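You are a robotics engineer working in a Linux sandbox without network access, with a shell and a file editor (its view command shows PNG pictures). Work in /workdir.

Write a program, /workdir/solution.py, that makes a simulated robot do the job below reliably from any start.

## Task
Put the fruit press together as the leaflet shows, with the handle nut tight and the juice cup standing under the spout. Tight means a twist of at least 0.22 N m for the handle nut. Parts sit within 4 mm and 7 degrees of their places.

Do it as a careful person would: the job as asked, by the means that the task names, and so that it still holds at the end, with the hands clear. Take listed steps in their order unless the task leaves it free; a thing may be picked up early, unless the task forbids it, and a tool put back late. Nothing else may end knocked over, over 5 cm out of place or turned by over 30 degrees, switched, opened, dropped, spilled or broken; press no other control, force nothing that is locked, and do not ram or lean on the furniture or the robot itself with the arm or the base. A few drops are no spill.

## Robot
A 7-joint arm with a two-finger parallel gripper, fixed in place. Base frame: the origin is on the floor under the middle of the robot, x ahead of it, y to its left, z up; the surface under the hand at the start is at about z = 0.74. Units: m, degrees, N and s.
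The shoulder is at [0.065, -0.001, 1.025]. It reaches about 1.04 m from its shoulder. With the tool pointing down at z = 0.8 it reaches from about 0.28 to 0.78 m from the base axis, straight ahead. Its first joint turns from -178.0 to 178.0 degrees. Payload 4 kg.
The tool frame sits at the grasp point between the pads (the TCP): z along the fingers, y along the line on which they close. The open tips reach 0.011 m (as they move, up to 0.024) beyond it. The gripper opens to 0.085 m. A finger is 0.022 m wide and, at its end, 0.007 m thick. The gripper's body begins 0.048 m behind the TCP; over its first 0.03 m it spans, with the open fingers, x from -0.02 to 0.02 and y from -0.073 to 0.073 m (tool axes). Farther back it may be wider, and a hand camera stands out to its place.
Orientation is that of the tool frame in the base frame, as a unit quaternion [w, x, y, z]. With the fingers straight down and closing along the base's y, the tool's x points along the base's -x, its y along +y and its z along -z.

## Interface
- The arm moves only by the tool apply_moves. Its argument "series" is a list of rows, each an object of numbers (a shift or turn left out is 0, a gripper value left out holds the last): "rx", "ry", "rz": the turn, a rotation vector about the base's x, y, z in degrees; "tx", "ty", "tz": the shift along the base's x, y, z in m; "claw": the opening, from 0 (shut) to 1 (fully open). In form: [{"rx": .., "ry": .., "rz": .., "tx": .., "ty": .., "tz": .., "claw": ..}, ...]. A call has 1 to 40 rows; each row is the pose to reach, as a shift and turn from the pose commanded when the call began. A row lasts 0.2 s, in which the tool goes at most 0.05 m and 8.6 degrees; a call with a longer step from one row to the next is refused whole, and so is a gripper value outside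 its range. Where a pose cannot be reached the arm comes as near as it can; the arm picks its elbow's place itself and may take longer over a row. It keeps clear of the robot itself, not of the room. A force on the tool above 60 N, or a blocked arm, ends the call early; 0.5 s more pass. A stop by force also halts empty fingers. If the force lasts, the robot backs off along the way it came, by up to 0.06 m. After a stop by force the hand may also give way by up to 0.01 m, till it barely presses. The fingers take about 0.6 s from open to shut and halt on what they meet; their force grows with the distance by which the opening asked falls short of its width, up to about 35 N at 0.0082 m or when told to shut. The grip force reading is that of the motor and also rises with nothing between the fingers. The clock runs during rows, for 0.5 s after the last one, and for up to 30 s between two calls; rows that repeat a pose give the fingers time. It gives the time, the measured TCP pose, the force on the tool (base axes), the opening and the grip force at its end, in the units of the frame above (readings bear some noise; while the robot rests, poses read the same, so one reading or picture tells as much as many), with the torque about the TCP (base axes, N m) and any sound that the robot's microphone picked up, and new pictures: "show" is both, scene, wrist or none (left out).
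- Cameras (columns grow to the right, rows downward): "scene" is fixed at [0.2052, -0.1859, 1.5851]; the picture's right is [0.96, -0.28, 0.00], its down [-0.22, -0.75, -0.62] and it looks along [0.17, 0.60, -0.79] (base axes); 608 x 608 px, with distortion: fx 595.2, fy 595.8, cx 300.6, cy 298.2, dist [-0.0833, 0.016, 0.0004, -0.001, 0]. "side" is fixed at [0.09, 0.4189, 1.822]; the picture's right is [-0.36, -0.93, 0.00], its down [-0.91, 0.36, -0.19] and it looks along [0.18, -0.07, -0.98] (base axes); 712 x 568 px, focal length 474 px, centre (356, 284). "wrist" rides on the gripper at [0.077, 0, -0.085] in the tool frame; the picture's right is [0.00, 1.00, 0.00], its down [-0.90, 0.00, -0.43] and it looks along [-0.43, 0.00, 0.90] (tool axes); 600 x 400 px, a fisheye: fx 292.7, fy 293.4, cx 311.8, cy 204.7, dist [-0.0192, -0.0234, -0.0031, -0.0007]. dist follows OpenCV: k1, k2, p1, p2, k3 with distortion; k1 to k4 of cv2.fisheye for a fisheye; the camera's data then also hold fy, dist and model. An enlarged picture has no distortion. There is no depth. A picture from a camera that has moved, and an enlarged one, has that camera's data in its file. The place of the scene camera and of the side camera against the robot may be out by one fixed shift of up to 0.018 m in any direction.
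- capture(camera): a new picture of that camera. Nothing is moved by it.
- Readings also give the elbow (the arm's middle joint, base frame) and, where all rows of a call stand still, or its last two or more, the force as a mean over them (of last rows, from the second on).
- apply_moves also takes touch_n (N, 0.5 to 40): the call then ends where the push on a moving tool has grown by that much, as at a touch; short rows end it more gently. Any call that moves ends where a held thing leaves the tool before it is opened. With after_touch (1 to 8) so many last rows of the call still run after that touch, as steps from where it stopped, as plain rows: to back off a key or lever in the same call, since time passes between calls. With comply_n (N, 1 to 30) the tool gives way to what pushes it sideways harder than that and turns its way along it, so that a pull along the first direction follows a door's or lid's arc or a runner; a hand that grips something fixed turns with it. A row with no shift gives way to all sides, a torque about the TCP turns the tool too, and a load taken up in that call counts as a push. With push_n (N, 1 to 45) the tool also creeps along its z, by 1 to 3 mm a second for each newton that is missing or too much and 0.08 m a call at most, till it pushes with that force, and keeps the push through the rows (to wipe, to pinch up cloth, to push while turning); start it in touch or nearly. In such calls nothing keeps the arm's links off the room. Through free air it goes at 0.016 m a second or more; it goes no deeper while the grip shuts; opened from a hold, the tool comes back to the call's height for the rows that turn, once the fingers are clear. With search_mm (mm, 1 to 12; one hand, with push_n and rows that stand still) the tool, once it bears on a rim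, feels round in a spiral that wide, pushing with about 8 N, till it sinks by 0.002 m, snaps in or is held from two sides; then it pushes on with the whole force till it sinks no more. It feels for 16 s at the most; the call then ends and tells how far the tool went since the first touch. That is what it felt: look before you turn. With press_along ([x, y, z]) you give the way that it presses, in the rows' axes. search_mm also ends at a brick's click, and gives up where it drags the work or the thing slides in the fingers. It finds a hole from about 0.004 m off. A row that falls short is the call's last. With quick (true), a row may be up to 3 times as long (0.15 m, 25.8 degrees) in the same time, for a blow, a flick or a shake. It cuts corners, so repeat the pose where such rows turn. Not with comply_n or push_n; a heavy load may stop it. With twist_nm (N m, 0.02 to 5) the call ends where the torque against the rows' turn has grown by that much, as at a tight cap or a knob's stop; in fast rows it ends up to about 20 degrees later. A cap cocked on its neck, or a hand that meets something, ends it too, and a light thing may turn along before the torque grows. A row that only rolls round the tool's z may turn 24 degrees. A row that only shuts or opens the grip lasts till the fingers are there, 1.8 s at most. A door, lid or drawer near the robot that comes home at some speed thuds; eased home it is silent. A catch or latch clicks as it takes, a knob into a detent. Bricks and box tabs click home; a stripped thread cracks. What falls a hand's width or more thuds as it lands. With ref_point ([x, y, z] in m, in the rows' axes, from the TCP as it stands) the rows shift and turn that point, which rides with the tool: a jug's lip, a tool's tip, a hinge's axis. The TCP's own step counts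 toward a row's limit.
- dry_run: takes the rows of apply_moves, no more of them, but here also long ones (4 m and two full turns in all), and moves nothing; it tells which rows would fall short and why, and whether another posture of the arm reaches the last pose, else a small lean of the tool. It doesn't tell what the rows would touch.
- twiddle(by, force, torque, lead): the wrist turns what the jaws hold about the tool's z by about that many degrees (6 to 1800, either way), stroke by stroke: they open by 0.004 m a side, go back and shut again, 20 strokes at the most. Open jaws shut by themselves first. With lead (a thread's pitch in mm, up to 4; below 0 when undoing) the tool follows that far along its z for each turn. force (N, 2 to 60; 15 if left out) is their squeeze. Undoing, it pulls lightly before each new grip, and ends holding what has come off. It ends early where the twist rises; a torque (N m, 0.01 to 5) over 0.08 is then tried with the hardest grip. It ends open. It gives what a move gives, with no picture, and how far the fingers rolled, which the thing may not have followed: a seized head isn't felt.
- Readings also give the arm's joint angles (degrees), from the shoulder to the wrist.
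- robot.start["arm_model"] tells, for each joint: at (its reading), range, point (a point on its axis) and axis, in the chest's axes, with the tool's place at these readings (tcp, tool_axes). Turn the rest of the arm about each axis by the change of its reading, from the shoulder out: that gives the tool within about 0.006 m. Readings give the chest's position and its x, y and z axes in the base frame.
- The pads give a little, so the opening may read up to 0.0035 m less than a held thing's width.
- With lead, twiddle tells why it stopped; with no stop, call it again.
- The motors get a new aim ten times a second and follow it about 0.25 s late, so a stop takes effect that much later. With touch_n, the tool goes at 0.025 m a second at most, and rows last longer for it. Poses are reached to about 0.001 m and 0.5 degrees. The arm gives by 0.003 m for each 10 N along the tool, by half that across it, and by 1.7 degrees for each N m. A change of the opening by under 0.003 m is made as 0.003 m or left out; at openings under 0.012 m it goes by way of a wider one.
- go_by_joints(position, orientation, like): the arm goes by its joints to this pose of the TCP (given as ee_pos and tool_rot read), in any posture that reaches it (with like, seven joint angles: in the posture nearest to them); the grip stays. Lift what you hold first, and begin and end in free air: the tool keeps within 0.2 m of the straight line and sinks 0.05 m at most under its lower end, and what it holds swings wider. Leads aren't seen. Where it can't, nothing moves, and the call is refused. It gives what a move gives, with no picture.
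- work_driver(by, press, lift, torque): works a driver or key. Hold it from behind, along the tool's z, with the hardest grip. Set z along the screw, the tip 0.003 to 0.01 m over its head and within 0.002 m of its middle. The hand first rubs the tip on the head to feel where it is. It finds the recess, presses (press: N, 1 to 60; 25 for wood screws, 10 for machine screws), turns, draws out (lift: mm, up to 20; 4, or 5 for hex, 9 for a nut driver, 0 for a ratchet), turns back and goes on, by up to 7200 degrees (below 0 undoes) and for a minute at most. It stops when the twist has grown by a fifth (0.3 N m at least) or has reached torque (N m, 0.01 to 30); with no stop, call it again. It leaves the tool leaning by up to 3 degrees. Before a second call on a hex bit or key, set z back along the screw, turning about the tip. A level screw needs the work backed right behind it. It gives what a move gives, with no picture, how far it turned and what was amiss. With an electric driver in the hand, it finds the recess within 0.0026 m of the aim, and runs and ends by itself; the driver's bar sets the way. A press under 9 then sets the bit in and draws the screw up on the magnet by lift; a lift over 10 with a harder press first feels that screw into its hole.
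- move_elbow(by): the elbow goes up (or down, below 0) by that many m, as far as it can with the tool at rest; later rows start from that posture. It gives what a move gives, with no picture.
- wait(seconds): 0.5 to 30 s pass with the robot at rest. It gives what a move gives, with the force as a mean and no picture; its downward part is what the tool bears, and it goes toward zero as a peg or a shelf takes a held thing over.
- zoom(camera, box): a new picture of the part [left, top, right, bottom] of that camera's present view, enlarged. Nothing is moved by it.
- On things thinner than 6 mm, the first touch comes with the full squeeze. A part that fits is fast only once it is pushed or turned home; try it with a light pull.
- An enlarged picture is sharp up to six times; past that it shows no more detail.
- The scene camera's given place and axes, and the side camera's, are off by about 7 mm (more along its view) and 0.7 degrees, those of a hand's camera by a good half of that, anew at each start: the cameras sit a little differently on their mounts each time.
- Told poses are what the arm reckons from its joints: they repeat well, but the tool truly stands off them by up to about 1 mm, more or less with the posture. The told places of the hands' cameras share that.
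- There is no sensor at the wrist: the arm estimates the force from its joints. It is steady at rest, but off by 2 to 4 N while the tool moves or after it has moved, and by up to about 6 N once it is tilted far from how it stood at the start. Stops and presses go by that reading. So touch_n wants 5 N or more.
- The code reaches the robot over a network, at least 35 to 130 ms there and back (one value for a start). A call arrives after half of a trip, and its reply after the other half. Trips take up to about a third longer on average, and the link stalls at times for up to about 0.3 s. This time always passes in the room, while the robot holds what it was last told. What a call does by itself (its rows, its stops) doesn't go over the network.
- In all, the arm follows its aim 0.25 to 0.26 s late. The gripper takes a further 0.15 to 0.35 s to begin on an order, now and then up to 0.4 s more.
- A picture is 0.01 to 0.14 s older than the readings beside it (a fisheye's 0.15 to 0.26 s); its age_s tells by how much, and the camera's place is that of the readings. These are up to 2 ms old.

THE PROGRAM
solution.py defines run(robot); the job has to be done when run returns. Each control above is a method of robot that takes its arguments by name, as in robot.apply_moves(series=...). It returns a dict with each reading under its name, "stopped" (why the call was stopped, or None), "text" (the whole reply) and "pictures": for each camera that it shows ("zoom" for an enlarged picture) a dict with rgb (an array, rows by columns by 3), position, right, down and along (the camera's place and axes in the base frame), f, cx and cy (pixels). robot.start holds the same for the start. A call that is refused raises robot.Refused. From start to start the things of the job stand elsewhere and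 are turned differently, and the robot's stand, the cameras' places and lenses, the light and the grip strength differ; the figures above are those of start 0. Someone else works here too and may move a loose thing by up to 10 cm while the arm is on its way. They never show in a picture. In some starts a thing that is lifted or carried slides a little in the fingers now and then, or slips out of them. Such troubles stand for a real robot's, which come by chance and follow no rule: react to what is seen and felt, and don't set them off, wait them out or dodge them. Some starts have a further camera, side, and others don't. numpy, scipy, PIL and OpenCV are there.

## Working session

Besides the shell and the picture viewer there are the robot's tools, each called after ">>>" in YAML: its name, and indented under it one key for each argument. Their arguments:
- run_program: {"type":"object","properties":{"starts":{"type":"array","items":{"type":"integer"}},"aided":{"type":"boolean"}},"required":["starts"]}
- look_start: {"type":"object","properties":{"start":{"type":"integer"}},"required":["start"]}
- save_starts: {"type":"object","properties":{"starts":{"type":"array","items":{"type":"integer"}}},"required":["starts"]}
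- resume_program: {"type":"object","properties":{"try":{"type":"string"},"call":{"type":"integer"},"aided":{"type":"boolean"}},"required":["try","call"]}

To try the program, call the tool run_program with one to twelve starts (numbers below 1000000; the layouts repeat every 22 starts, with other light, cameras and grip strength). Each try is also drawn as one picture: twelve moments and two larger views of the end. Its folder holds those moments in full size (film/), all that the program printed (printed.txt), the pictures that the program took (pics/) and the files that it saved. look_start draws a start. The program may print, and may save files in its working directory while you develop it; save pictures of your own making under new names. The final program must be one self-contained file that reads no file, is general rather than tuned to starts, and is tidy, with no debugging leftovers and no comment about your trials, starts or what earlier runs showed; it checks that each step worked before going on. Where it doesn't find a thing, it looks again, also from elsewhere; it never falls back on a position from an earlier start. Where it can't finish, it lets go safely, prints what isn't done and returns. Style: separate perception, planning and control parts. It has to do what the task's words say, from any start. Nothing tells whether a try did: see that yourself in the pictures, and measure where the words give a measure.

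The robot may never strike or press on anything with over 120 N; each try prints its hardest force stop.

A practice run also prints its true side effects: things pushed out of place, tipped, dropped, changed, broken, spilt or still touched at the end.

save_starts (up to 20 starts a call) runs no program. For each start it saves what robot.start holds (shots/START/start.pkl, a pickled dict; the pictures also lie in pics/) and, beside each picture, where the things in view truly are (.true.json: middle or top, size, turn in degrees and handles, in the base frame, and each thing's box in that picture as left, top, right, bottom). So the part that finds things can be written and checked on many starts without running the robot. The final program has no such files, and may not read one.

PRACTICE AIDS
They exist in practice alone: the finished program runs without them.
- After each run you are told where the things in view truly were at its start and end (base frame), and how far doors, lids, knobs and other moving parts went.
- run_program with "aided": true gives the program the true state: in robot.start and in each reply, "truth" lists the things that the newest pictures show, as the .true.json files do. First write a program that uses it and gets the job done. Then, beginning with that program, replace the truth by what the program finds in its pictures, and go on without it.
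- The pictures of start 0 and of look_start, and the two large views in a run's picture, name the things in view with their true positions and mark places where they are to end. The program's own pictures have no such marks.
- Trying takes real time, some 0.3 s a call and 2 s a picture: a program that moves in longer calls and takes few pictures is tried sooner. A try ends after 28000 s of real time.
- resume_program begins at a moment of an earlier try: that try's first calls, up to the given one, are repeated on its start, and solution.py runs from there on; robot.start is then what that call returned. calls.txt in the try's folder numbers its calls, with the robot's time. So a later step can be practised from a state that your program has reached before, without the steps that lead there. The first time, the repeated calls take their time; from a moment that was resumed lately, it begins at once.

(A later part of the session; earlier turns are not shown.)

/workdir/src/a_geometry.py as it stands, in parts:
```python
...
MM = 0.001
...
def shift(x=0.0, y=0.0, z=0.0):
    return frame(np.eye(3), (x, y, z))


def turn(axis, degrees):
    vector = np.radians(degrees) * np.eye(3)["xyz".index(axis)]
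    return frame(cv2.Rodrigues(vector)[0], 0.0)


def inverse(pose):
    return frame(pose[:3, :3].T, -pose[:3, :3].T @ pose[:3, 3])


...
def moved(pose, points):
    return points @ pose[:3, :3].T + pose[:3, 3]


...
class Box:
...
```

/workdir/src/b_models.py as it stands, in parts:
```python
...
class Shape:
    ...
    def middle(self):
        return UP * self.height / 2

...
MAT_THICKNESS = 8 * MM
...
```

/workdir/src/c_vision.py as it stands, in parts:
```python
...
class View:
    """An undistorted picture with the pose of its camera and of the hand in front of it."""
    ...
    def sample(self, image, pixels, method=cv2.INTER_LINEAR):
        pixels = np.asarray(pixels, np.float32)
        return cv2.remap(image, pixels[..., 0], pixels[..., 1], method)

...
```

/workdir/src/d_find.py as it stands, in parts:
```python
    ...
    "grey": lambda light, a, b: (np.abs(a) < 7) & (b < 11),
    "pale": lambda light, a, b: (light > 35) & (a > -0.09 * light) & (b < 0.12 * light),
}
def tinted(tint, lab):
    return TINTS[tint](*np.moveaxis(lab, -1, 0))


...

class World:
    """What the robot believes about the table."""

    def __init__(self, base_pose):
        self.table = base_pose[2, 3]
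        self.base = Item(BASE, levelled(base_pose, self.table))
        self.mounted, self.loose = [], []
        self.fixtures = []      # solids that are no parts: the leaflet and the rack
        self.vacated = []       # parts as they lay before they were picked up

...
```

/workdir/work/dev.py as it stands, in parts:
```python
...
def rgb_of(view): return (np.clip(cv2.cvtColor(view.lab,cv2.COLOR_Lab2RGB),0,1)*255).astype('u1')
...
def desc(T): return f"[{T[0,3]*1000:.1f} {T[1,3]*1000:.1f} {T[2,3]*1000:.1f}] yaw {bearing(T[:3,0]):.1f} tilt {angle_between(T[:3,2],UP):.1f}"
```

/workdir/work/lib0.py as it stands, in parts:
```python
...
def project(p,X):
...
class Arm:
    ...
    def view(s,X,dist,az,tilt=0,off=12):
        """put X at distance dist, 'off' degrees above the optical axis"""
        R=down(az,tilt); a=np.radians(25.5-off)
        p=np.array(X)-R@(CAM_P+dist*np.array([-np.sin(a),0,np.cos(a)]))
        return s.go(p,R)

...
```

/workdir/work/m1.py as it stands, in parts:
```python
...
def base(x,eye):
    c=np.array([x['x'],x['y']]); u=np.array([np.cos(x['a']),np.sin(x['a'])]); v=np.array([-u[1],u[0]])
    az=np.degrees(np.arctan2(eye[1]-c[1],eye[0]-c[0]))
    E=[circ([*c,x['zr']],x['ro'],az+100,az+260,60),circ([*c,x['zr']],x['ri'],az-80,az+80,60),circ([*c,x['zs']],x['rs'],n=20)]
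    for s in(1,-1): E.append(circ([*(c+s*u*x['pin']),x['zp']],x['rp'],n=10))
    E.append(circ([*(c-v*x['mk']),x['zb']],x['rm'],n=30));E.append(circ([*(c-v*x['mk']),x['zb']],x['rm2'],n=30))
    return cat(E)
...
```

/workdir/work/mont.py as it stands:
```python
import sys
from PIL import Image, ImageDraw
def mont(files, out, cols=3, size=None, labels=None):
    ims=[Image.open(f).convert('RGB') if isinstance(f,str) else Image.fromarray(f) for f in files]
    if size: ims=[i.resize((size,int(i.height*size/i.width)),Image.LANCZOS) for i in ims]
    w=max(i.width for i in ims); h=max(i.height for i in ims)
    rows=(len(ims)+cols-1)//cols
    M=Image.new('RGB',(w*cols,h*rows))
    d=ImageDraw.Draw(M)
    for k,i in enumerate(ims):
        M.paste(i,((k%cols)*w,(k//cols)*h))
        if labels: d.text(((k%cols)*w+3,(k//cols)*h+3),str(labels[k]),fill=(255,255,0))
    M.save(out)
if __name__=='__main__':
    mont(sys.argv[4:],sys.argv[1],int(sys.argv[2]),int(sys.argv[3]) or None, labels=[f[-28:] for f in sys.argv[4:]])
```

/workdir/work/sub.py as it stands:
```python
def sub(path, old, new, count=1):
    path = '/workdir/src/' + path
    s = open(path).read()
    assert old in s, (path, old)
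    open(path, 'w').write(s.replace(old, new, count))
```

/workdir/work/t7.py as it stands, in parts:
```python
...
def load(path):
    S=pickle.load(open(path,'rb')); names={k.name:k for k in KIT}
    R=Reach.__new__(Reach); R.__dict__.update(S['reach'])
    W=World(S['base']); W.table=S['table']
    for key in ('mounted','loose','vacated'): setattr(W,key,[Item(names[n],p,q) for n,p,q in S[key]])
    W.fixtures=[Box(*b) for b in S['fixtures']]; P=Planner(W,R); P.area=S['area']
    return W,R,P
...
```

View /workdir/work/m.png

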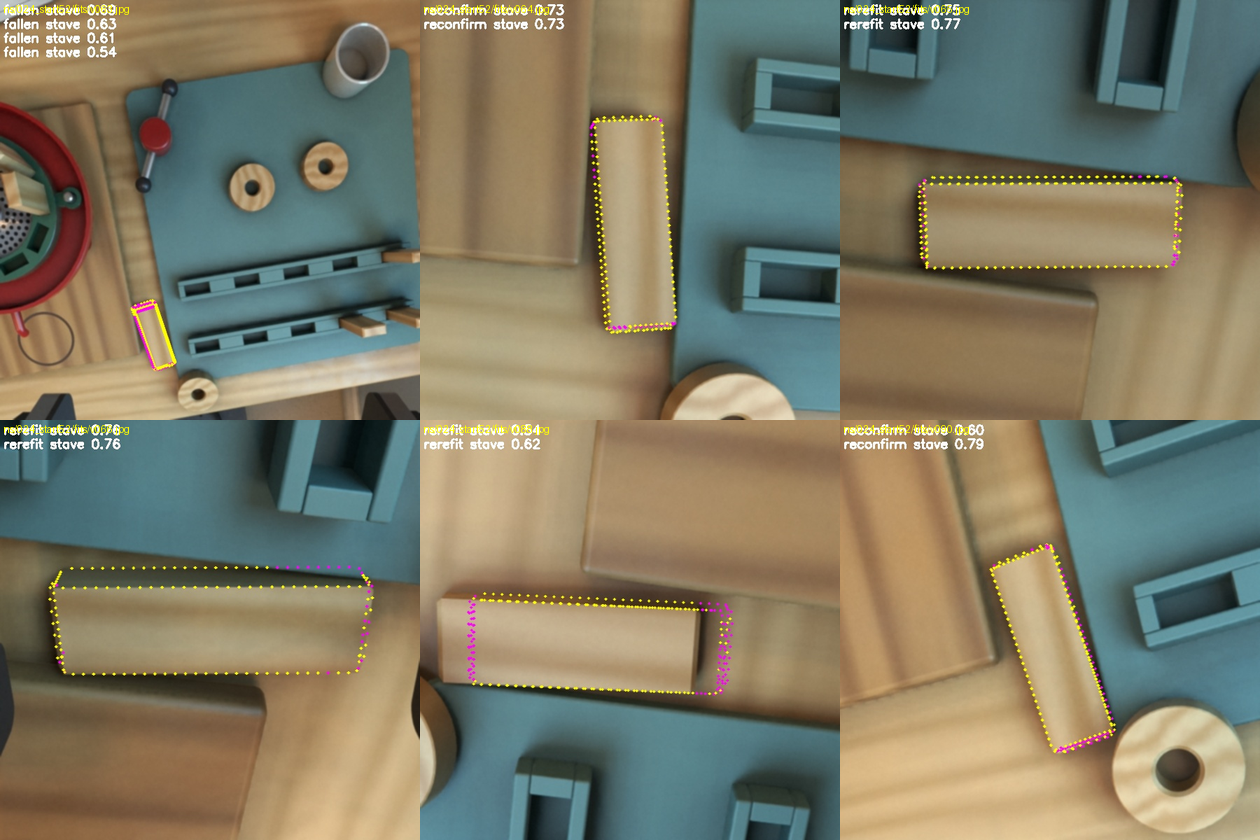

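```bash
cd /workdir; grep -n "^c19[6-9]\|^c20[0-3]" runs/024_start52/track.txt | cut -c1-250; sed -n 196,204p runs/024_start52/calls.txt | cut -c1-300; cat src/b_models.py
```

```text
194:c197 move/g/approach n5 e[0.0, -0.0, 0.2] r[-0.12, 0.03, 0.05]  F[-1.4, 0.3, 0.5] q[43, 37, 3, 113, -4, 30, -74]
196:c199 feel/g/grip n1 e[-0.3, 0.3, 9.4] r[-0.38, 0.05, 0.06] STOP F[-1.8, 2.1, 2.8] q[43, 40, 3, 113, -4, 28, -74]
197:c200 move/g/grip n2 e[0.0, -0.4, -0.4] r[0.18, -0.18, 0.0]  F[-1.7, 1.4, 1.3] q[43, 39, 3, 113, -4, 28, -74]
198:c201 set_gap/grip/g n1 e[2.0, 0.6, 10.8] r[0.49, -0.35, -0.11]  F[-2.7, -3.3, 25.1] q[43, 38, 3, 113, -4, 29, -74]
199:c202 set_gap/grip/g n2 e[0.3, 0.1, 0.2] r[-0.0, 0.0, 0.0]  F[-1.0, 0.2, 0.4] q[43, 38, 3, 113, -4, 29, -74]
200:c203 move/g/rise n1 e[-2.0, -0.6, -11.0] r[-0.25, 0.33, -0.0]  F[-1.6, -0.1, -0.5] q[45, 18, 5, 98, -2, 65, -76]
196 426.1 s zoom
197 429.7 s apply_moves
198 429.8 s zoom
199 433.7 s apply_moves
200 434.5 s apply_moves
201 436.4 s apply_moves
202 438.7 s apply_moves
203 441.9 s apply_moves
204 444.5 s apply_moves

# ======================================================================================
# Models of the parts (in mm, the origin under each part's middle) and of the hand
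# ======================================================================================

@dataclass(eq=False)
class Shape:
    name: str
    height: float
    radius: float                               # of the room that its body takes on the table
    solids: list                                # what hides edges and what the hand must miss
    edges: list                                 # sharp edges
    rods: list = field(default_factory=list)    # round rods and balls, whose outline depends on the view
    balls: list = field(default_factory=list)
    period: float = 0.0                         # turn after which it looks the same; 0 if it is round
    tint: str = ""                              # the colour of its top, where that tells it apart

    @cached_property
    def pivot(self):
        return self.edges[0][:, :3].mean(0)

    @property
    def middle(self):
        return UP * self.height / 2

    @cached_property
    def cloud(self):
        return np.vstack([solid.surface(4 * MM) for solid in self.solids])

    @cached_property
    def hull(self):
        return self.cloud[ConvexHull(self.cloud).vertices]

    def resting(self, rotation, level):
        """The pose so turned, with its middle over the origin and its lowest point at the level."""
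        pose = rotation @ shift(*-self.middle)
        return raised(pose, level - moved(pose, self.hull)[:, 2].min())

    def outline(self, eye):
        """Edge points for a view from the eye. Edges that run toward it look short and keep fewer."""
        edges = np.vstack(self.edges + [rod_outline(*rod, eye) for rod in self.rods]
                          + [ball_outline(*ball, eye) for ball in self.balls])
        slant = np.linalg.norm(np.cross(edges[:, 3:], unit(eye - edges[:, :3])), axis=1)
        return edges[np.diff(np.floor(np.cumsum(np.minimum(1.5 * slant, 1.0))), prepend=0.0) > 0]


PAN_FLOOR, BOARD_TOP, SPINDLE_TOP, PIN_TOP = 72 * MM, 14 * MM, 198 * MM, 92.5 * MM
CUP_MARK = np.array([0.0, -132 * MM, BOARD_TOP])
SLOT_RADIUS, SLOT_FLOOR, SLOT_COUNT = 52 * MM, 3 * MM, 10
MAT_THICKNESS = 8 * MM
HOOP_SKIRT = 14.3 * MM      # how far the hoop reaches down over the staves
THREAD_LEAD_IN = 5 * MM     # how far the nut slips over the spindle before the threads meet
THREAD_PITCH = 2 * MM

BASE = Shape(
    "press base", SPINDLE_TOP, 92 * MM,
    solids=[tube(88, 92, 72.3, 82.5), tube(0, 90, 70, 72), tube(0, 7, 72, 196), tube(0, 4, 72, 91, x=76),
            tube(0, 4, 72, 91, x=-76), box((-4.5, 4.5), (-120, -92), (62, 78)),
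            box((-100, 100), (-168, 100), (10, 14))],
    edges=[rim(92, 82.3, 100), rim(88, 82.5, 60), rim(92, 72.5, 60), rim(5, 198, 16), rim(7, 196, 16),
           rim(2.5, 92.6, 8, x=76), rim(2.5, 92.6, 8, x=-76), rim(4, 91, 12, x=76), rim(4, 91, 12, x=-76),
           rim(28, 14.2, 30, y=-132), rim(31, 14.2, 30, y=-132)],
    rods=[((0, 0, 110), (0, 0, 192), 7, 12), ((0, -95, 74), (0, -110, 72), 4.2, 6)],
    period=360.0)

RING = Shape(
    "socket ring", 16 * MM, 64 * MM,
    solids=[tube(43.5, 63.7, 0, 16), tube(4.9, 9.1, 0, 8, x=76), tube(4.9, 9.1, 0, 8, x=-76),
            box((63, 68), (-5, 5), (0, 8)), box((-68, -63), (-5, 5), (0, 8))],
    edges=[rim(63.7, 16, 70), rim(43.5, 16, 50)]
    + [rim(radius, 7.8, 16, x=x) for radius in (4.9, 9.1) for x in (76, -76)]
    + [moved_edges(turn("z", 36 * k), rectangle((46.5, 57.5), (-12.5, 12.5), 16, 4, 6)) for k in range(SLOT_COUNT)],
    period=180.0)

HOOP = Shape(
    "top hoop", 17 * MM, 63 * MM,
    solids=[tube(47.7, 62.7, 14.3, 17), tube(60, 62.7, 0, 14.3)],
    edges=[rim(62.7, 16.8, 100), rim(47.7, 16.8, 100), rim(62.7, 0.3, 50)])

DISC = Shape(
    "drain disc", 24 * MM, 42 * MM,
    solids=[tube(8, 41.6, 0, 6), tube(8, 14, 6, 24)],
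    edges=[rim(41.6, 5.9, 90), rim(14, 23.9, 40), rim(8, 23.9, 30)],
    tint="grey")

PLATE = Shape(
    "pressing plate", 28 * MM, 44 * MM,
    solids=[tube(8, 44.4, 0, 13), tube(8, 17, 13, 28)],
    edges=[rim(44.4, 13, 90), rim(8, 28, 36), rim(17, 28, 36), rim(44.4, 0.3, 50)],
    tint="warm")

STAVE = Shape(
    "stave", 75 * MM, 18 * MM,
    solids=[box((-12, 12), (-5, 5), (1.5, 73.5))],
    edges=[rectangle((-12, 12), (-5, 5), z, 12, 8) for z in (73.5, 1.5)]
    + [rectangle((-10.5, 10.5), (-3.5, 3.5), z, 6, 3) for z in (75, 0)]
    + [line((x, y, 2), (x, y, 73), 28) for x in (-12, 12) for y in (-5, 5)],
    period=180.0, tint="warm")

SPACER = Shape(
    "spacer block", 16 * MM, 23 * MM,
    solids=[tube(8, 23.5, 1, 14.8), tube(9.5, 23.5, 0, 16)],
    edges=[rim(23.5, 15.8, 80), rim(8, 14.6, 30), rim(9.5, 15.9, 24), rim(23.5, 0.3, 50), rim(8, 1.3, 20)],
    tint="warm")

WASHER = Shape(
    "washer", 8 * MM, 21 * MM,
    solids=[tube(8, 21.1, 0.5, 7.3)],
    edges=[rim(21.1, 7.4, 80), rim(7.9, 7, 30), rim(8.9, 8, 20), rim(21.1, 0.6, 50), rim(7.9, 1, 20)],
    tint="warm")

NUT = Shape(
    "handle nut", 27 * MM, 20 * MM,
    solids=[tube(0, 15.5, 0, 26.8), box((-41, 41), (-2.8, 2.8), (11.3, 17.3)),
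            box((42.5, 53.5), (-5.5, 5.5), (9.3, 19.3)), box((-53.5, -42.5), (-5.5, 5.5), (9.3, 19.3))],
    edges=[rim(15.5, 26.8, 50), rim(15.5, 0.5, 30)],
    rods=[((17, 0, 14.3), (39, 0, 14.3), 4.3, 10), ((-17, 0, 14.3), (-39, 0, 14.3), 4.3, 10),
          ((0, 0, 2), (0, 0, 25), 15.5, 6)],
    balls=[((48, 0, 14.3), 8.35, 28), ((-48, 0, 14.3), 8.35, 28)],
    period=180.0, tint="red")

CUP = Shape(
    "juice cup", 43 * MM, 26 * MM,
    solids=[tube(23, 26, 38, 42.8), tube(23, 25, 20, 38), tube(0, 24, 0, 20)],
    edges=[rim(26, 42.8, 80), rim(22.9, 42.8, 80), rim(24, 0.3, 60)],
    tint="grey")

KIT = {RING: 1, DISC: 1, STAVE: SLOT_COUNT, HOOP: 1, PLATE: 1, SPACER: 3, WASHER: 1, NUT: 1, CUP: 1}
STACK = PAN_FLOOR + np.cumsum([0.0] + [part.height for part in (DISC, PLATE, SPACER, SPACER, SPACER, WASHER)])
RACK = box((-28, 28), (-9, 9), (0, 16))                                 # the piece of the rack round one stave
LEAFLET = box((0, 4), (-210, 210), (0, 297)).at(turn("y", 30.0))        # leans back from its foot along x

OPEN_GAP = 85 * MM
PAD_HALF_WIDTH = 11 * MM
PALM_DEPTH = 48 * MM


def tip_reach(gap):
    """How far the finger tips stand beyond the TCP: the links swing forward as they close."""
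    swing = 37 * MM - (OPEN_GAP - gap) / 2
    return np.sqrt((57.5 * MM) ** 2 - swing ** 2) - 33 * MM


def link(start, end, half_width):
    """A finger link between two pivots given as (y, z) in mm."""
    start, end = np.array(start) * MM, np.array(end) * MM
    pose = shift(0.0, *(start + end) / 2) @ turn("x", bearing(end - start))
    return Box(pose, np.array([half_width * MM, np.linalg.norm(end - start) / 2 + 5 * MM, 6.5 * MM]))


@lru_cache(maxsize=None)
def hand_boxes(gap_mm):
    """The gripper, its camera and the wrist as boxes in the tool frame; the pads come first."""
    inner, tip = gap_mm / 2, tip_reach(gap_mm * MM) / MM
    closed = 1 - gap_mm * MM / OPEN_GAP
    knuckle, heel = (64 - 6 * closed ** 2, -90 + 25 * closed), (inner + 25.5, tip - 52)
    finger = [box((-11, 11), (inner, inner + 6.5), (tip - 37.5, tip)),
              box((-7.5, 7.5), (inner + 6.5, inner + 13), (tip - 40, tip - 6.5)),
              box((-14, 14), (inner + 1, inner + 27), (tip - 57, tip - 39)),
              link((12.7, -77), (inner + 7.5, tip - 45.5), 19.5), link(heel, knuckle, 14),
              link((31, -84), knuckle, 5)]
    body = [box((-15, 15), (-27, 27), (-66, -48)), box((-15, 15), (-42, 42), (-102, -66)),
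            box((-38, 38), (-38, 38), (-165, -101)), box((-54, -30), (-14, 14), (-124, -83)),
            box((38, 70), (-7, 7), (-127, -102)), box((35, 79), (-48, 48), (-172, -135)),
            box((-46, 46), (-46, 46), (-355, -165)), box((66, 100), (-14, 14), (-118, -83))]
    return [side for part in finger for side in (part, part.at(turn("z", 180.0)))] + body
```

```bash
cd /workdir; ls shots | tr '\n' ' '; ls shots/0 shots/0/pics 2>/dev/null; cat work/x_staves.py; cat work/dev.py; cat work/case.py; cat exp.sh; python3 work/mont.py work/m.png 5 260 $(for s in $(ls shots | sort -n | head -20); do ls shots/$s/pics/*scene.png | head -1; done)
```

```text
0 1 10 11 12 13 14 15 16 17 18 19 2 3 4 5 6 7 8 9 shots/0:
pics
start.pkl

shots/0/pics:
000_scene.json
000_scene.png
000_scene.true.json
000_side.json
000_side.png
000_side.true.json
000_wrist.json
000_wrist.png
000_wrist.true.json

def run(robot):
    A = Assembler(_Robot(robot))
    try:
        while A.to_do[0].shape is STAVE:
            step = A.planner.next_step(A.to_do); A.carry_out(step); A.to_do.remove(step)
    except Exception: _p(_tb.format_exc())
"""loads the source parts into one namespace for offline tests"""
import glob,sys,pickle,time
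sys.path.insert(0,'/workdir/work')
import types
S=types.ModuleType('S'); sys.modules['S']=S
exec(compile(''.join(open(f).read() for f in sorted(glob.glob('/workdir/src/[a-y]_*.py'))),'/workdir/work/joined.py','exec'),S.__dict__)
open('/workdir/work/joined.py','w').write(''.join(open(f).read() for f in sorted(glob.glob('/workdir/src/[a-y]_*.py'))))
globals().update({k:v for k,v in S.__dict__.items() if not k.startswith('__')})
from mont import mont
np.set_printoptions(precision=4,suppress=True,linewidth=160)
def rgb_of(view): return (np.clip(cv2.cvtColor(view.lab,cv2.COLOR_Lab2RGB),0,1)*255).astype('u1')
def overlay(view,items,blockers=(),im=None):
    im=rgb_of(view) if im is None else im
    for shape,pose in items:
        m=match(shape,pose,view,blockers,2.0); r=misfit(view,m,pose)
        for u,w,e in zip(view.project(moved(pose,m[0])),m[3],r):
            cv2.circle(im,(int(u[0]*8),int(u[1]*8)),9,(255,255,0) if w>.4 and abs(e)<1.3 else (255,0,255),-1,cv2.LINE_AA,3)
    return im
def desc(T): return f"[{T[0,3]*1000:.1f} {T[1,3]*1000:.1f} {T[2,3]*1000:.1f}] yaw {bearing(T[:3,0]):.1f} tilt {angle_between(T[:3,2],UP):.1f}"
from dev import *
SH={k.name:k for k in list(KIT)+[BASE]}
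def case(f):
    c=pickle.load(open(f,'rb')); V=[]
    for pic,mount,tool,gap in c['views']:
        V.append(View(dict(pic,rgb=cv2.imdecode(pic['jpg'],1)),mount,tool,gap))
    B=[(Box if n=='Box' else Tube)(**d) for n,d in c['blockers']]
    return SH[c['shape']],c,V,B
#!/bin/bash
# exp.sh state.pkl experiment.py : dev build whose run() is the experiment
cd /workdir; ./build.sh "$1" >/dev/null; cat "$2" >> solution.py; python3 -m py_compile solution.py && echo ok
```

View /workdir/work/m.png

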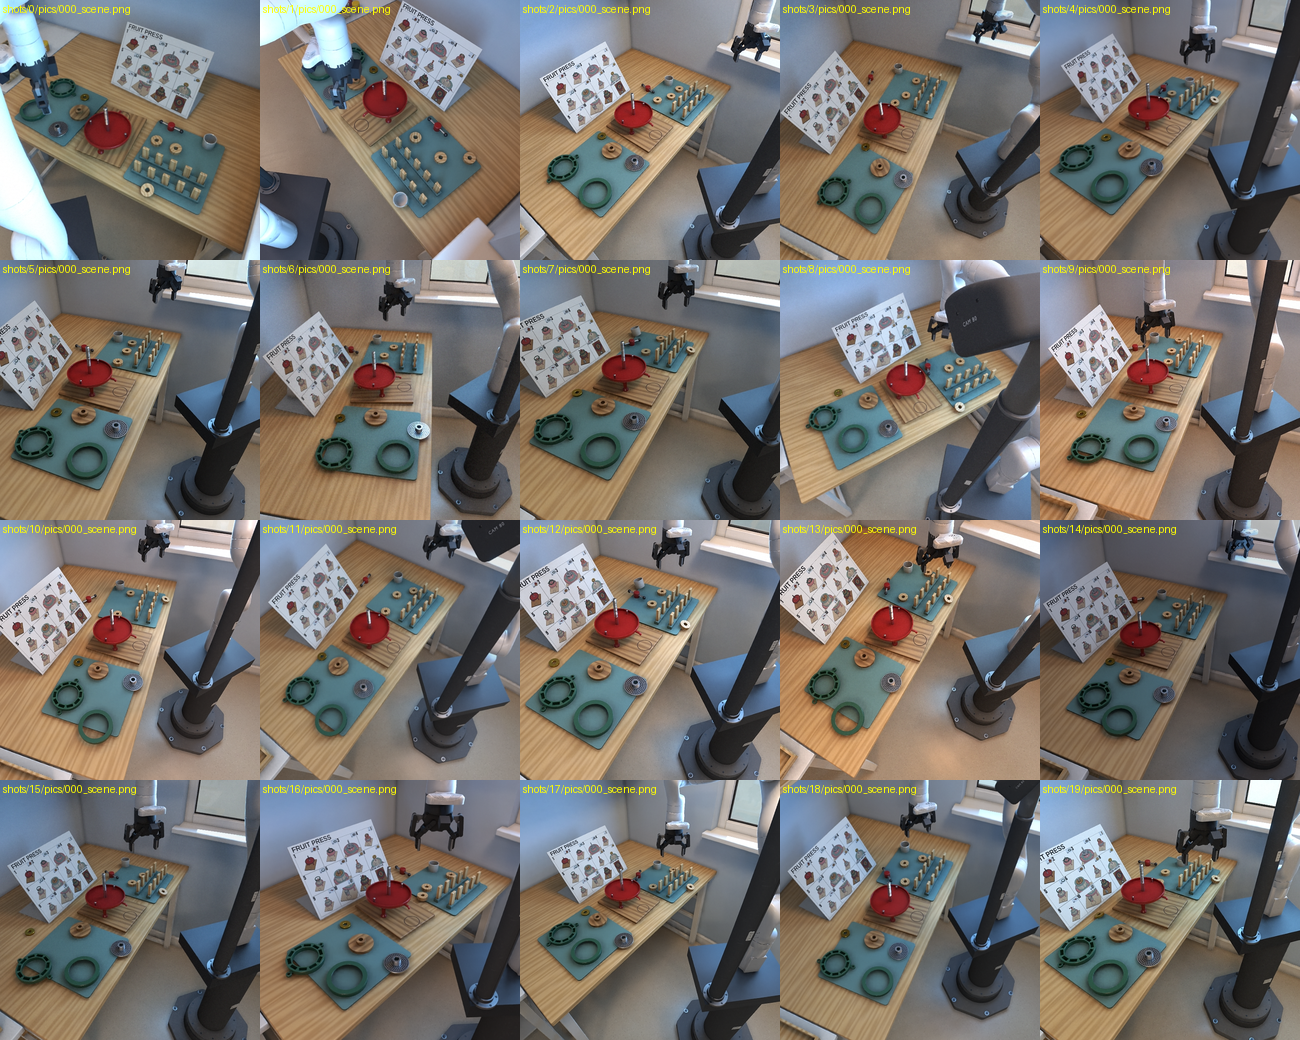

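```bash
cd /workdir; grep -n "class View" -A62 src/c_vision.py | grep -v '^\d*-$' | cut -d- -f2- | head -120; grep -n "class TopView" -A30 src/c_vision.py | cut -d- -f2-; grep -n "class Box" -A36 src/a_geometry.py | cut -d- -f2-; ls runs/024_start52/pics | head -30 | tr '\n' ' '
```

```text
11:class View:
    """An undistorted picture with the pose of its camera and of the hand in front of it."""

    def __init__(self, picture, mount=np.eye(4), tool=None, gap=OPEN_GAP):
        self.told, self.mount, self.tool, self.gap = camera_pose(picture), mount, tool, gap
        self.focal, self.centre = picture["f"], np.array([picture["cx"], picture["cy"]], float)
        lab = cv2.cvtColor(np.asarray(picture["rgb"], np.float32) / 255, cv2.COLOR_RGB2Lab)
        self.lab = cv2.GaussianBlur(lab, (0, 0), 0.9)
        self.size = np.array(lab.shape[1::-1])
        self._fields = {}

    @property
    def pose(self):
        return self.told @ self.mount

    @property
    def eye(self):
        return self.pose[:3, 3]

    @cached_property
    def hand(self):
        """The hand's boxes that can hide something from its own camera."""
        return [] if self.tool is None else [b.at(self.tool) for b in hand_boxes(round(self.gap / MM))[:-6]]

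    def project(self, points, pose=None):
        local = moved(inverse(self.pose if pose is None else pose), points)
        return local[..., :2] / np.maximum(local[..., 2:], 1e-3) * self.focal + self.centre

    def contains(self, pixels, border=4):
        return ((pixels > border) & (pixels < self.size - 1 - border)).all(-1)

    def on_level(self, pixel, z):
        way = self.pose[:3, :3] @ np.r_[(pixel - self.centre) / self.focal, 1.0]
        return self.eye + way * (z - self.eye[2]) / way[2]

    def pixel_size(self, point):
        return moved(inverse(self.pose), point)[2] / self.focal

    def sample(self, image, pixels, method=cv2.INTER_LINEAR):
        pixels = np.asarray(pixels, np.float32)
        return cv2.remap(image, pixels[..., 0], pixels[..., 1], method)

    def edge_normals(self, edges):
        pixels = self.project(edges[..., :3])
        along = unit(self.project(edges[..., :3] + 1e-4 * edges[..., 3:]) - pixels)
        return pixels, along[..., ::-1] * [-1.0, 1.0]

    @cached_property
    def _gradients(self):
        return [cv2.Sobel(self.lab, cv2.CV_32F, *order, ksize=3) / 8 for order in ((1, 0), (0, 1))]

    @cached_property
    def faint(self):
        """The contrast of an edge that stands just clear of the picture's grain."""
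        dx, dy = self._gradients
        return max(3 * float(np.percentile(np.sqrt((dx ** 2 + dy ** 2).sum(2))[::3, ::3], 40)), 1.0)

    def edge_field(self, blur):
        """Thinned edges as cosine and sine of twice their direction, spread over blur pixels."""
        if not self._fields:
            dx, dy = self._gradients
            cos, sin = (dx * dx - dy * dy).sum(2), 2 * (dx * dy).sum(2)
            power = np.hypot(cos, sin) + 1e-9
263:class TopView:
    """A picture redrawn as seen from straight above, for sliding a part's outline across it."""
    CELL, MARGIN = 1.25 * MM, 80

    def __init__(self, view, middle, radius):
        self.view, self.middle, self.count = view, middle, int(radius / self.CELL)
        line_of_cells = np.arange(-self.count - self.MARGIN, self.count + self.MARGIN + 1) * self.CELL
        self.grid = np.stack(np.meshgrid(line_of_cells, line_of_cells), -1) + self.middle[:2]
        self._layers = {}

    @classmethod
    def whole(cls, view, level):
        middle = view.on_level(view.size / 2, level)
        return cls(view, middle, 0.7 * min(view.size[0] * view.pixel_size(middle), 0.6))

    def layer(self, z):
        if z not in self._layers:
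            pixels = self.view.project(np.dstack([self.grid, np.full(self.grid.shape[:2], z)]))
            self._layers[z] = cv2.split(self.view.sample(self.view.edge_field(2.0), pixels))
        return self._layers[z]

    def scores(self, edges):
        """Mean agreement of the edges (x and y from the part's middle, z as it is) at every cell."""
        _, normals = self.view.edge_normals(edges + np.r_[self.middle[:2], 0, 0, 0, 0])
        side = 2 * self.count + 1
        total = np.zeros((side, side), np.float32)
        for point, (x, y) in zip(edges, normals):
            column, row = np.round(point[:2] / self.CELL).astype(int) + self.MARGIN
            for layer, factor in zip(self.layer(2 * round(point[2] / 2, 3)), (x * x - y * y, 2 * x * y)):
                total = cv2.scaleAdd(layer[row:row + side, column:column + side], factor, total)
        return total / len(edges)
170:class Box:
    pose: np.ndarray
    half: np.ndarray

    def at(self, pose):
        return Box(pose @ self.pose, self.half)

    def cuts(self, points, eye, margin):
        start = moved(inverse(self.pose), points)
        way = moved(inverse(self.pose), eye) - start
        enter, leave = slab_crossing(start, way, self.half + margin)
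        return np.minimum(leave.min(1), 1.0) > np.maximum(enter.max(1), 0.0)

    @cached_property
    def corners(self):
        return self.surface(np.inf)

    def surface(self, spacing):
        grid = np.stack(np.meshgrid(*[steps(-h, h, spacing) for h in self.half]), -1).reshape(-1, 3)
        return moved(self.pose, grid[(np.abs(grid) > self.half - 1e-9).any(1)])


@dataclass
class Tube:
    pose: np.ndarray
    inner: float
    outer: float
    half: float

    def at(self, pose):
        return Tube(pose @ self.pose, self.inner, self.outer, self.half)

    def cuts(self, points, eye, margin):
        start = moved(inverse(self.pose), points)
        way = moved(inverse(self.pose), eye) - start
        low, high = slab_crossing(start[:, 2], way[:, 2], self.half + margin)
        enter, leave = circle_crossing(start, way, self.outer + margin)
000_scene.json 000_scene.png 000_side.json 000_side.png 000_wrist.json 000_wrist.png 001_zoom.json 001_zoom.png 004_zoom.json 004_zoom.png 007_zoom.json 007_zoom.png 010_zoom.json 010_zoom.png 013_zoom.json 013_zoom.png 019_zoom.json 019_zoom.png 022_zoom.json 022_zoom.png 025_zoom.json 025_zoom.png 028_zoom.json 028_zoom.png 031_zoom.json 031_zoom.png 034_zoom.json 034_zoom.png 037_zoom.json 037_zoom.png grep: warning: stray \ before d
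```

```bash
cd /workdir; python3 - <<'E'
import sys; sys.path.insert(0,'work')
from sub import sub
sub('src/d_find.py','''    "pale": lambda''','''    "teal": lambda light, a, b: (a < -0.12 * light) & (b < -0.3 * a),
    "pale": lambda''')
sub('src/d_find.py','''class World:
''','''def find_mats(views, middle, table):
    """The solids of the mats that the parts are laid out on."""
    cell, count = 2 * MM, 300
    cells = np.stack(np.meshgrid(*[np.arange(-count, count) * cell] * 2, table + MAT_THICKNESS - middle[2]), -1)[:, :, 0]
    votes = sum(view.sample(np.where(tinted("teal", view.lab), 1.0, -1.0).astype(np.float32),
                            view.project(middle + cells).clip(-9, 9999)) for view in views)
    mask, mats = cv2.morphologyEx((votes > 0).astype(np.uint8), cv2.MORPH_OPEN, np.ones((5, 5))), []
    for contour in cv2.findContours(mask, cv2.RETR_EXTERNAL, cv2.CHAIN_APPROX_SIMPLE)[0]:
        centre, size, yaw = cv2.minAreaRect(contour)
        if cv2.contourArea(contour) * cell ** 2 > 0.12 ** 2:
            pose = shift(*(middle[:2] + (np.array(centre) - count) * cell), table + 0.7 * MAT_THICKNESS) @ turn("z", yaw)
            mats.append(Box(pose, np.r_[np.array(size) * cell / 2, 0.0]))
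    return mats


class World:
''')
E
cat > work/t17.py <<'E'
from t7 import *
import json
out=[]
for run in sys.argv[1:]:
    d=f'../runs/{run}/'; W,R,P=load(d+'state0.pkl'); S0=pickle.load(open(d+'state0.pkl','rb'))
    fs=[f for f in sorted(glob.glob(d+'pics/*_zoom.png')) if int(f.split('/')[-1][:3])<=S0['call']][-7:]
    V=[]
    for f in fs:
        j=json.load(open(f[:-3]+'json')); V.append(View(dict(j,rgb=cv2.imread(f)[:,:,::-1].copy()),S0['mount']))
    t=time.time(); M=find_mats(V,W.base.centre,W.table)
    print(run,round(time.time()-t,1),[(desc(inverse(W.base.pose)@m.pose),(m.half*2000).round().tolist()) for m in M])
    for k in (0,4,6):
        v=V[k]; im=rgb_of(v); im[tinted('teal',v.lab)]//=2
        for m in M:
            c=moved(m.pose,np.array([[1,1,0],[1,-1,0],[-1,-1,0],[-1,1,0]])*m.half)+[0,0,0.0024]
            cv2.polylines(im,[v.project(c).astype(np.int32)],True,(255,255,0),1)
        cv2.imwrite(f'o{len(out)}.png',im[:,:,::-1]); out.append(f'o{len(out)}.png')
mont('m.png',6,300,out) if False else __import__('os').system('python3 mont.py m.png 4 330 '+' '.join(out))
E
cd work; python3 t17.py 024_start48 024_start52 024_start59 024_start60
```

```text
Traceback (most recent call last):
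  File "<stdin>", line 3, in <module>
  File "/workdir/work/sub.py", line 3, in sub
    s = open(path).read()
        ~~~~^^^^^^
FileNotFoundError: [Errno 2] No such file or directory: '/workdir/src/src/d_find.py'
Traceback (most recent call last):
  File "/workdir/work/t17.py", line 10, in <module>
    t=time.time(); M=find_mats(V,W.base.centre,W.table)
                     ^^^^^^^^^
NameError: name 'find_mats' is not defined
```

View /workdir/work/m.png

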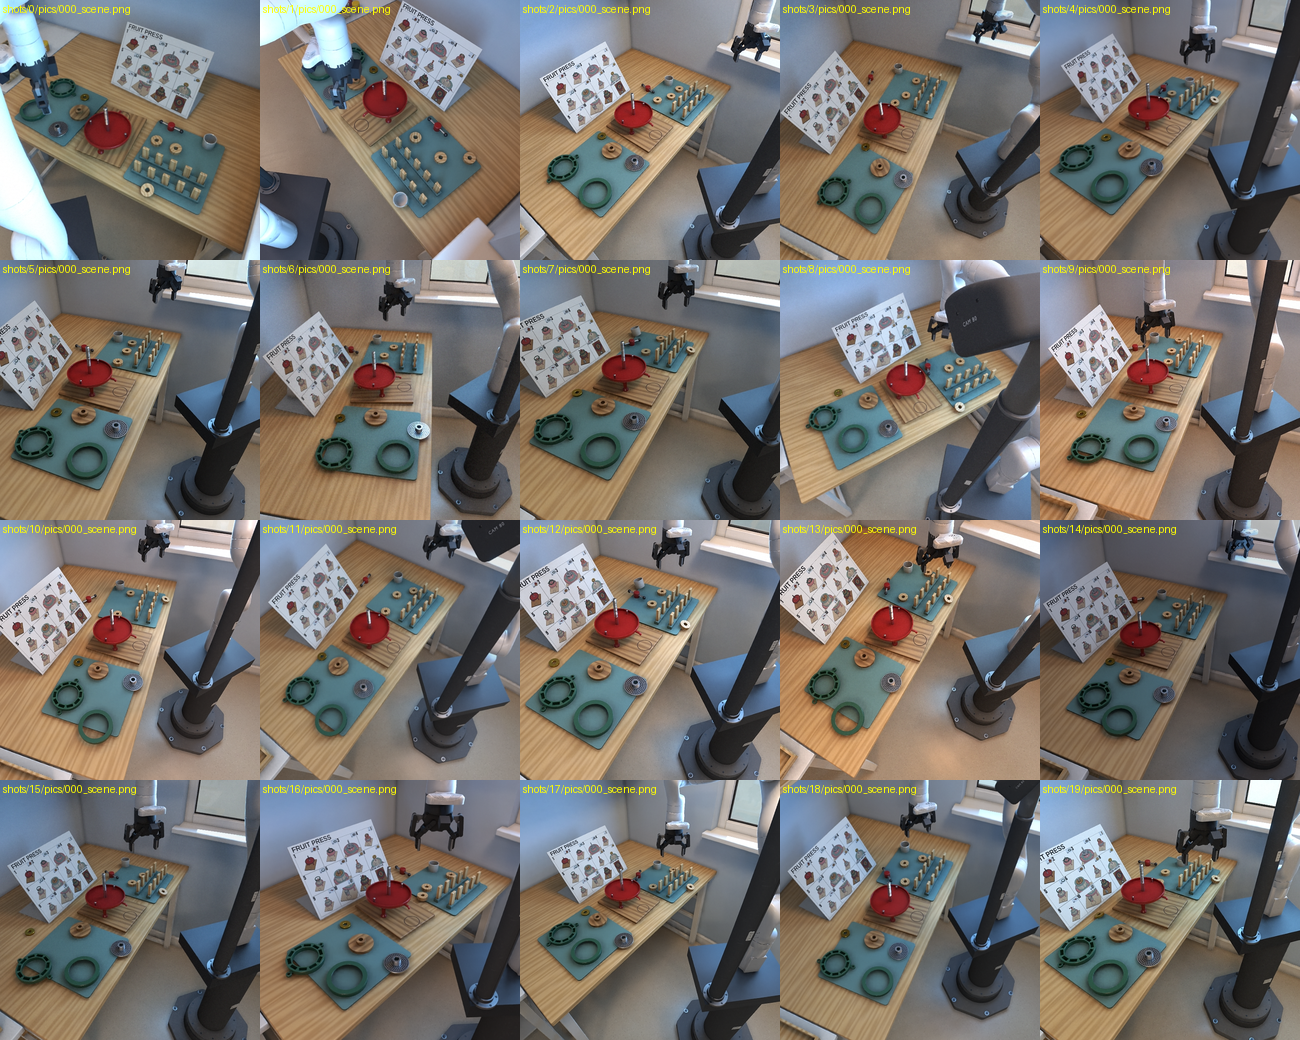

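```bash
cd /workdir; python3 - <<'E'
import sys; sys.path.insert(0,'work')
from sub import sub
sub('d_find.py','''    "pale": lambda''','''    "teal": lambda light, a, b: (a < -0.12 * light) & (b < -0.3 * a),
    "pale": lambda''')
sub('d_find.py','''class World:
''','''def find_mats(views, middle, table):
    """The tops of the mats that the parts are laid out on."""
    cell, line_of_cells = 2 * MM, np.arange(-0.6, 0.6, 2 * MM)
    x, y = np.meshgrid(middle[0] + line_of_cells, middle[1] + line_of_cells)
    points = np.dstack([x, y, np.full(x.shape, table + MAT_THICKNESS)])
    votes = sum(view.sample(np.where(tinted("teal", view.lab), 1.0, -1.0).astype(np.float32),
                            view.project(points).clip(-9, 9999)) for view in views)
    mask = cv2.morphologyEx((votes > 0).astype(np.uint8), cv2.MORPH_OPEN, np.ones((5, 5)))
    patches = cv2.findContours(mask, cv2.RETR_EXTERNAL, cv2.CHAIN_APPROX_SIMPLE)[0]
    outlines = [cv2.minAreaRect(patch) for patch in patches if cv2.contourArea(patch) * cell ** 2 > 0.12 ** 2]
    return [Box(shift(*points[0, 0] + np.r_[centre, -1.0] * cell) @ turn("z", yaw), np.r_[size, 0.0] * cell / 2)
            for centre, size, yaw in outlines]


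class World:
''')
E
cd work; rm m.png; python3 t17.py 024_start48 024_start52 024_start59 024_start60
```

```text
024_start48 0.2 [('[-236.0 -28.7 6.0] yaw 92.2 tilt 0.0', [324.0, 174.0, 0.0]), ('[268.5 -16.3 6.0] yaw 91.5 tilt 0.0', [318.0, 298.0, 0.0])]
024_start52 0.2 [('[-228.4 -56.3 6.0] yaw 92.2 tilt 0.0', [320.0, 189.0, 0.0]), ('[284.7 -52.0 6.0] yaw 90.5 tilt 0.0', [318.0, 297.0, 0.0])]
024_start59 0.1 [('[-228.9 -45.2 6.0] yaw 93.1 tilt 0.0', [317.0, 198.0, 0.0]), ('[288.4 -21.4 6.0] yaw 92.6 tilt 0.0', [318.0, 297.0, 0.0])]
024_start60 0.1 [('[-228.7 -88.6 6.0] yaw 93.2 tilt 0.0', [318.0, 206.0, 0.0]), ('[296.9 -52.5 6.0] yaw 93.8 tilt 0.0', [319.0, 299.0, 0.0])]
```

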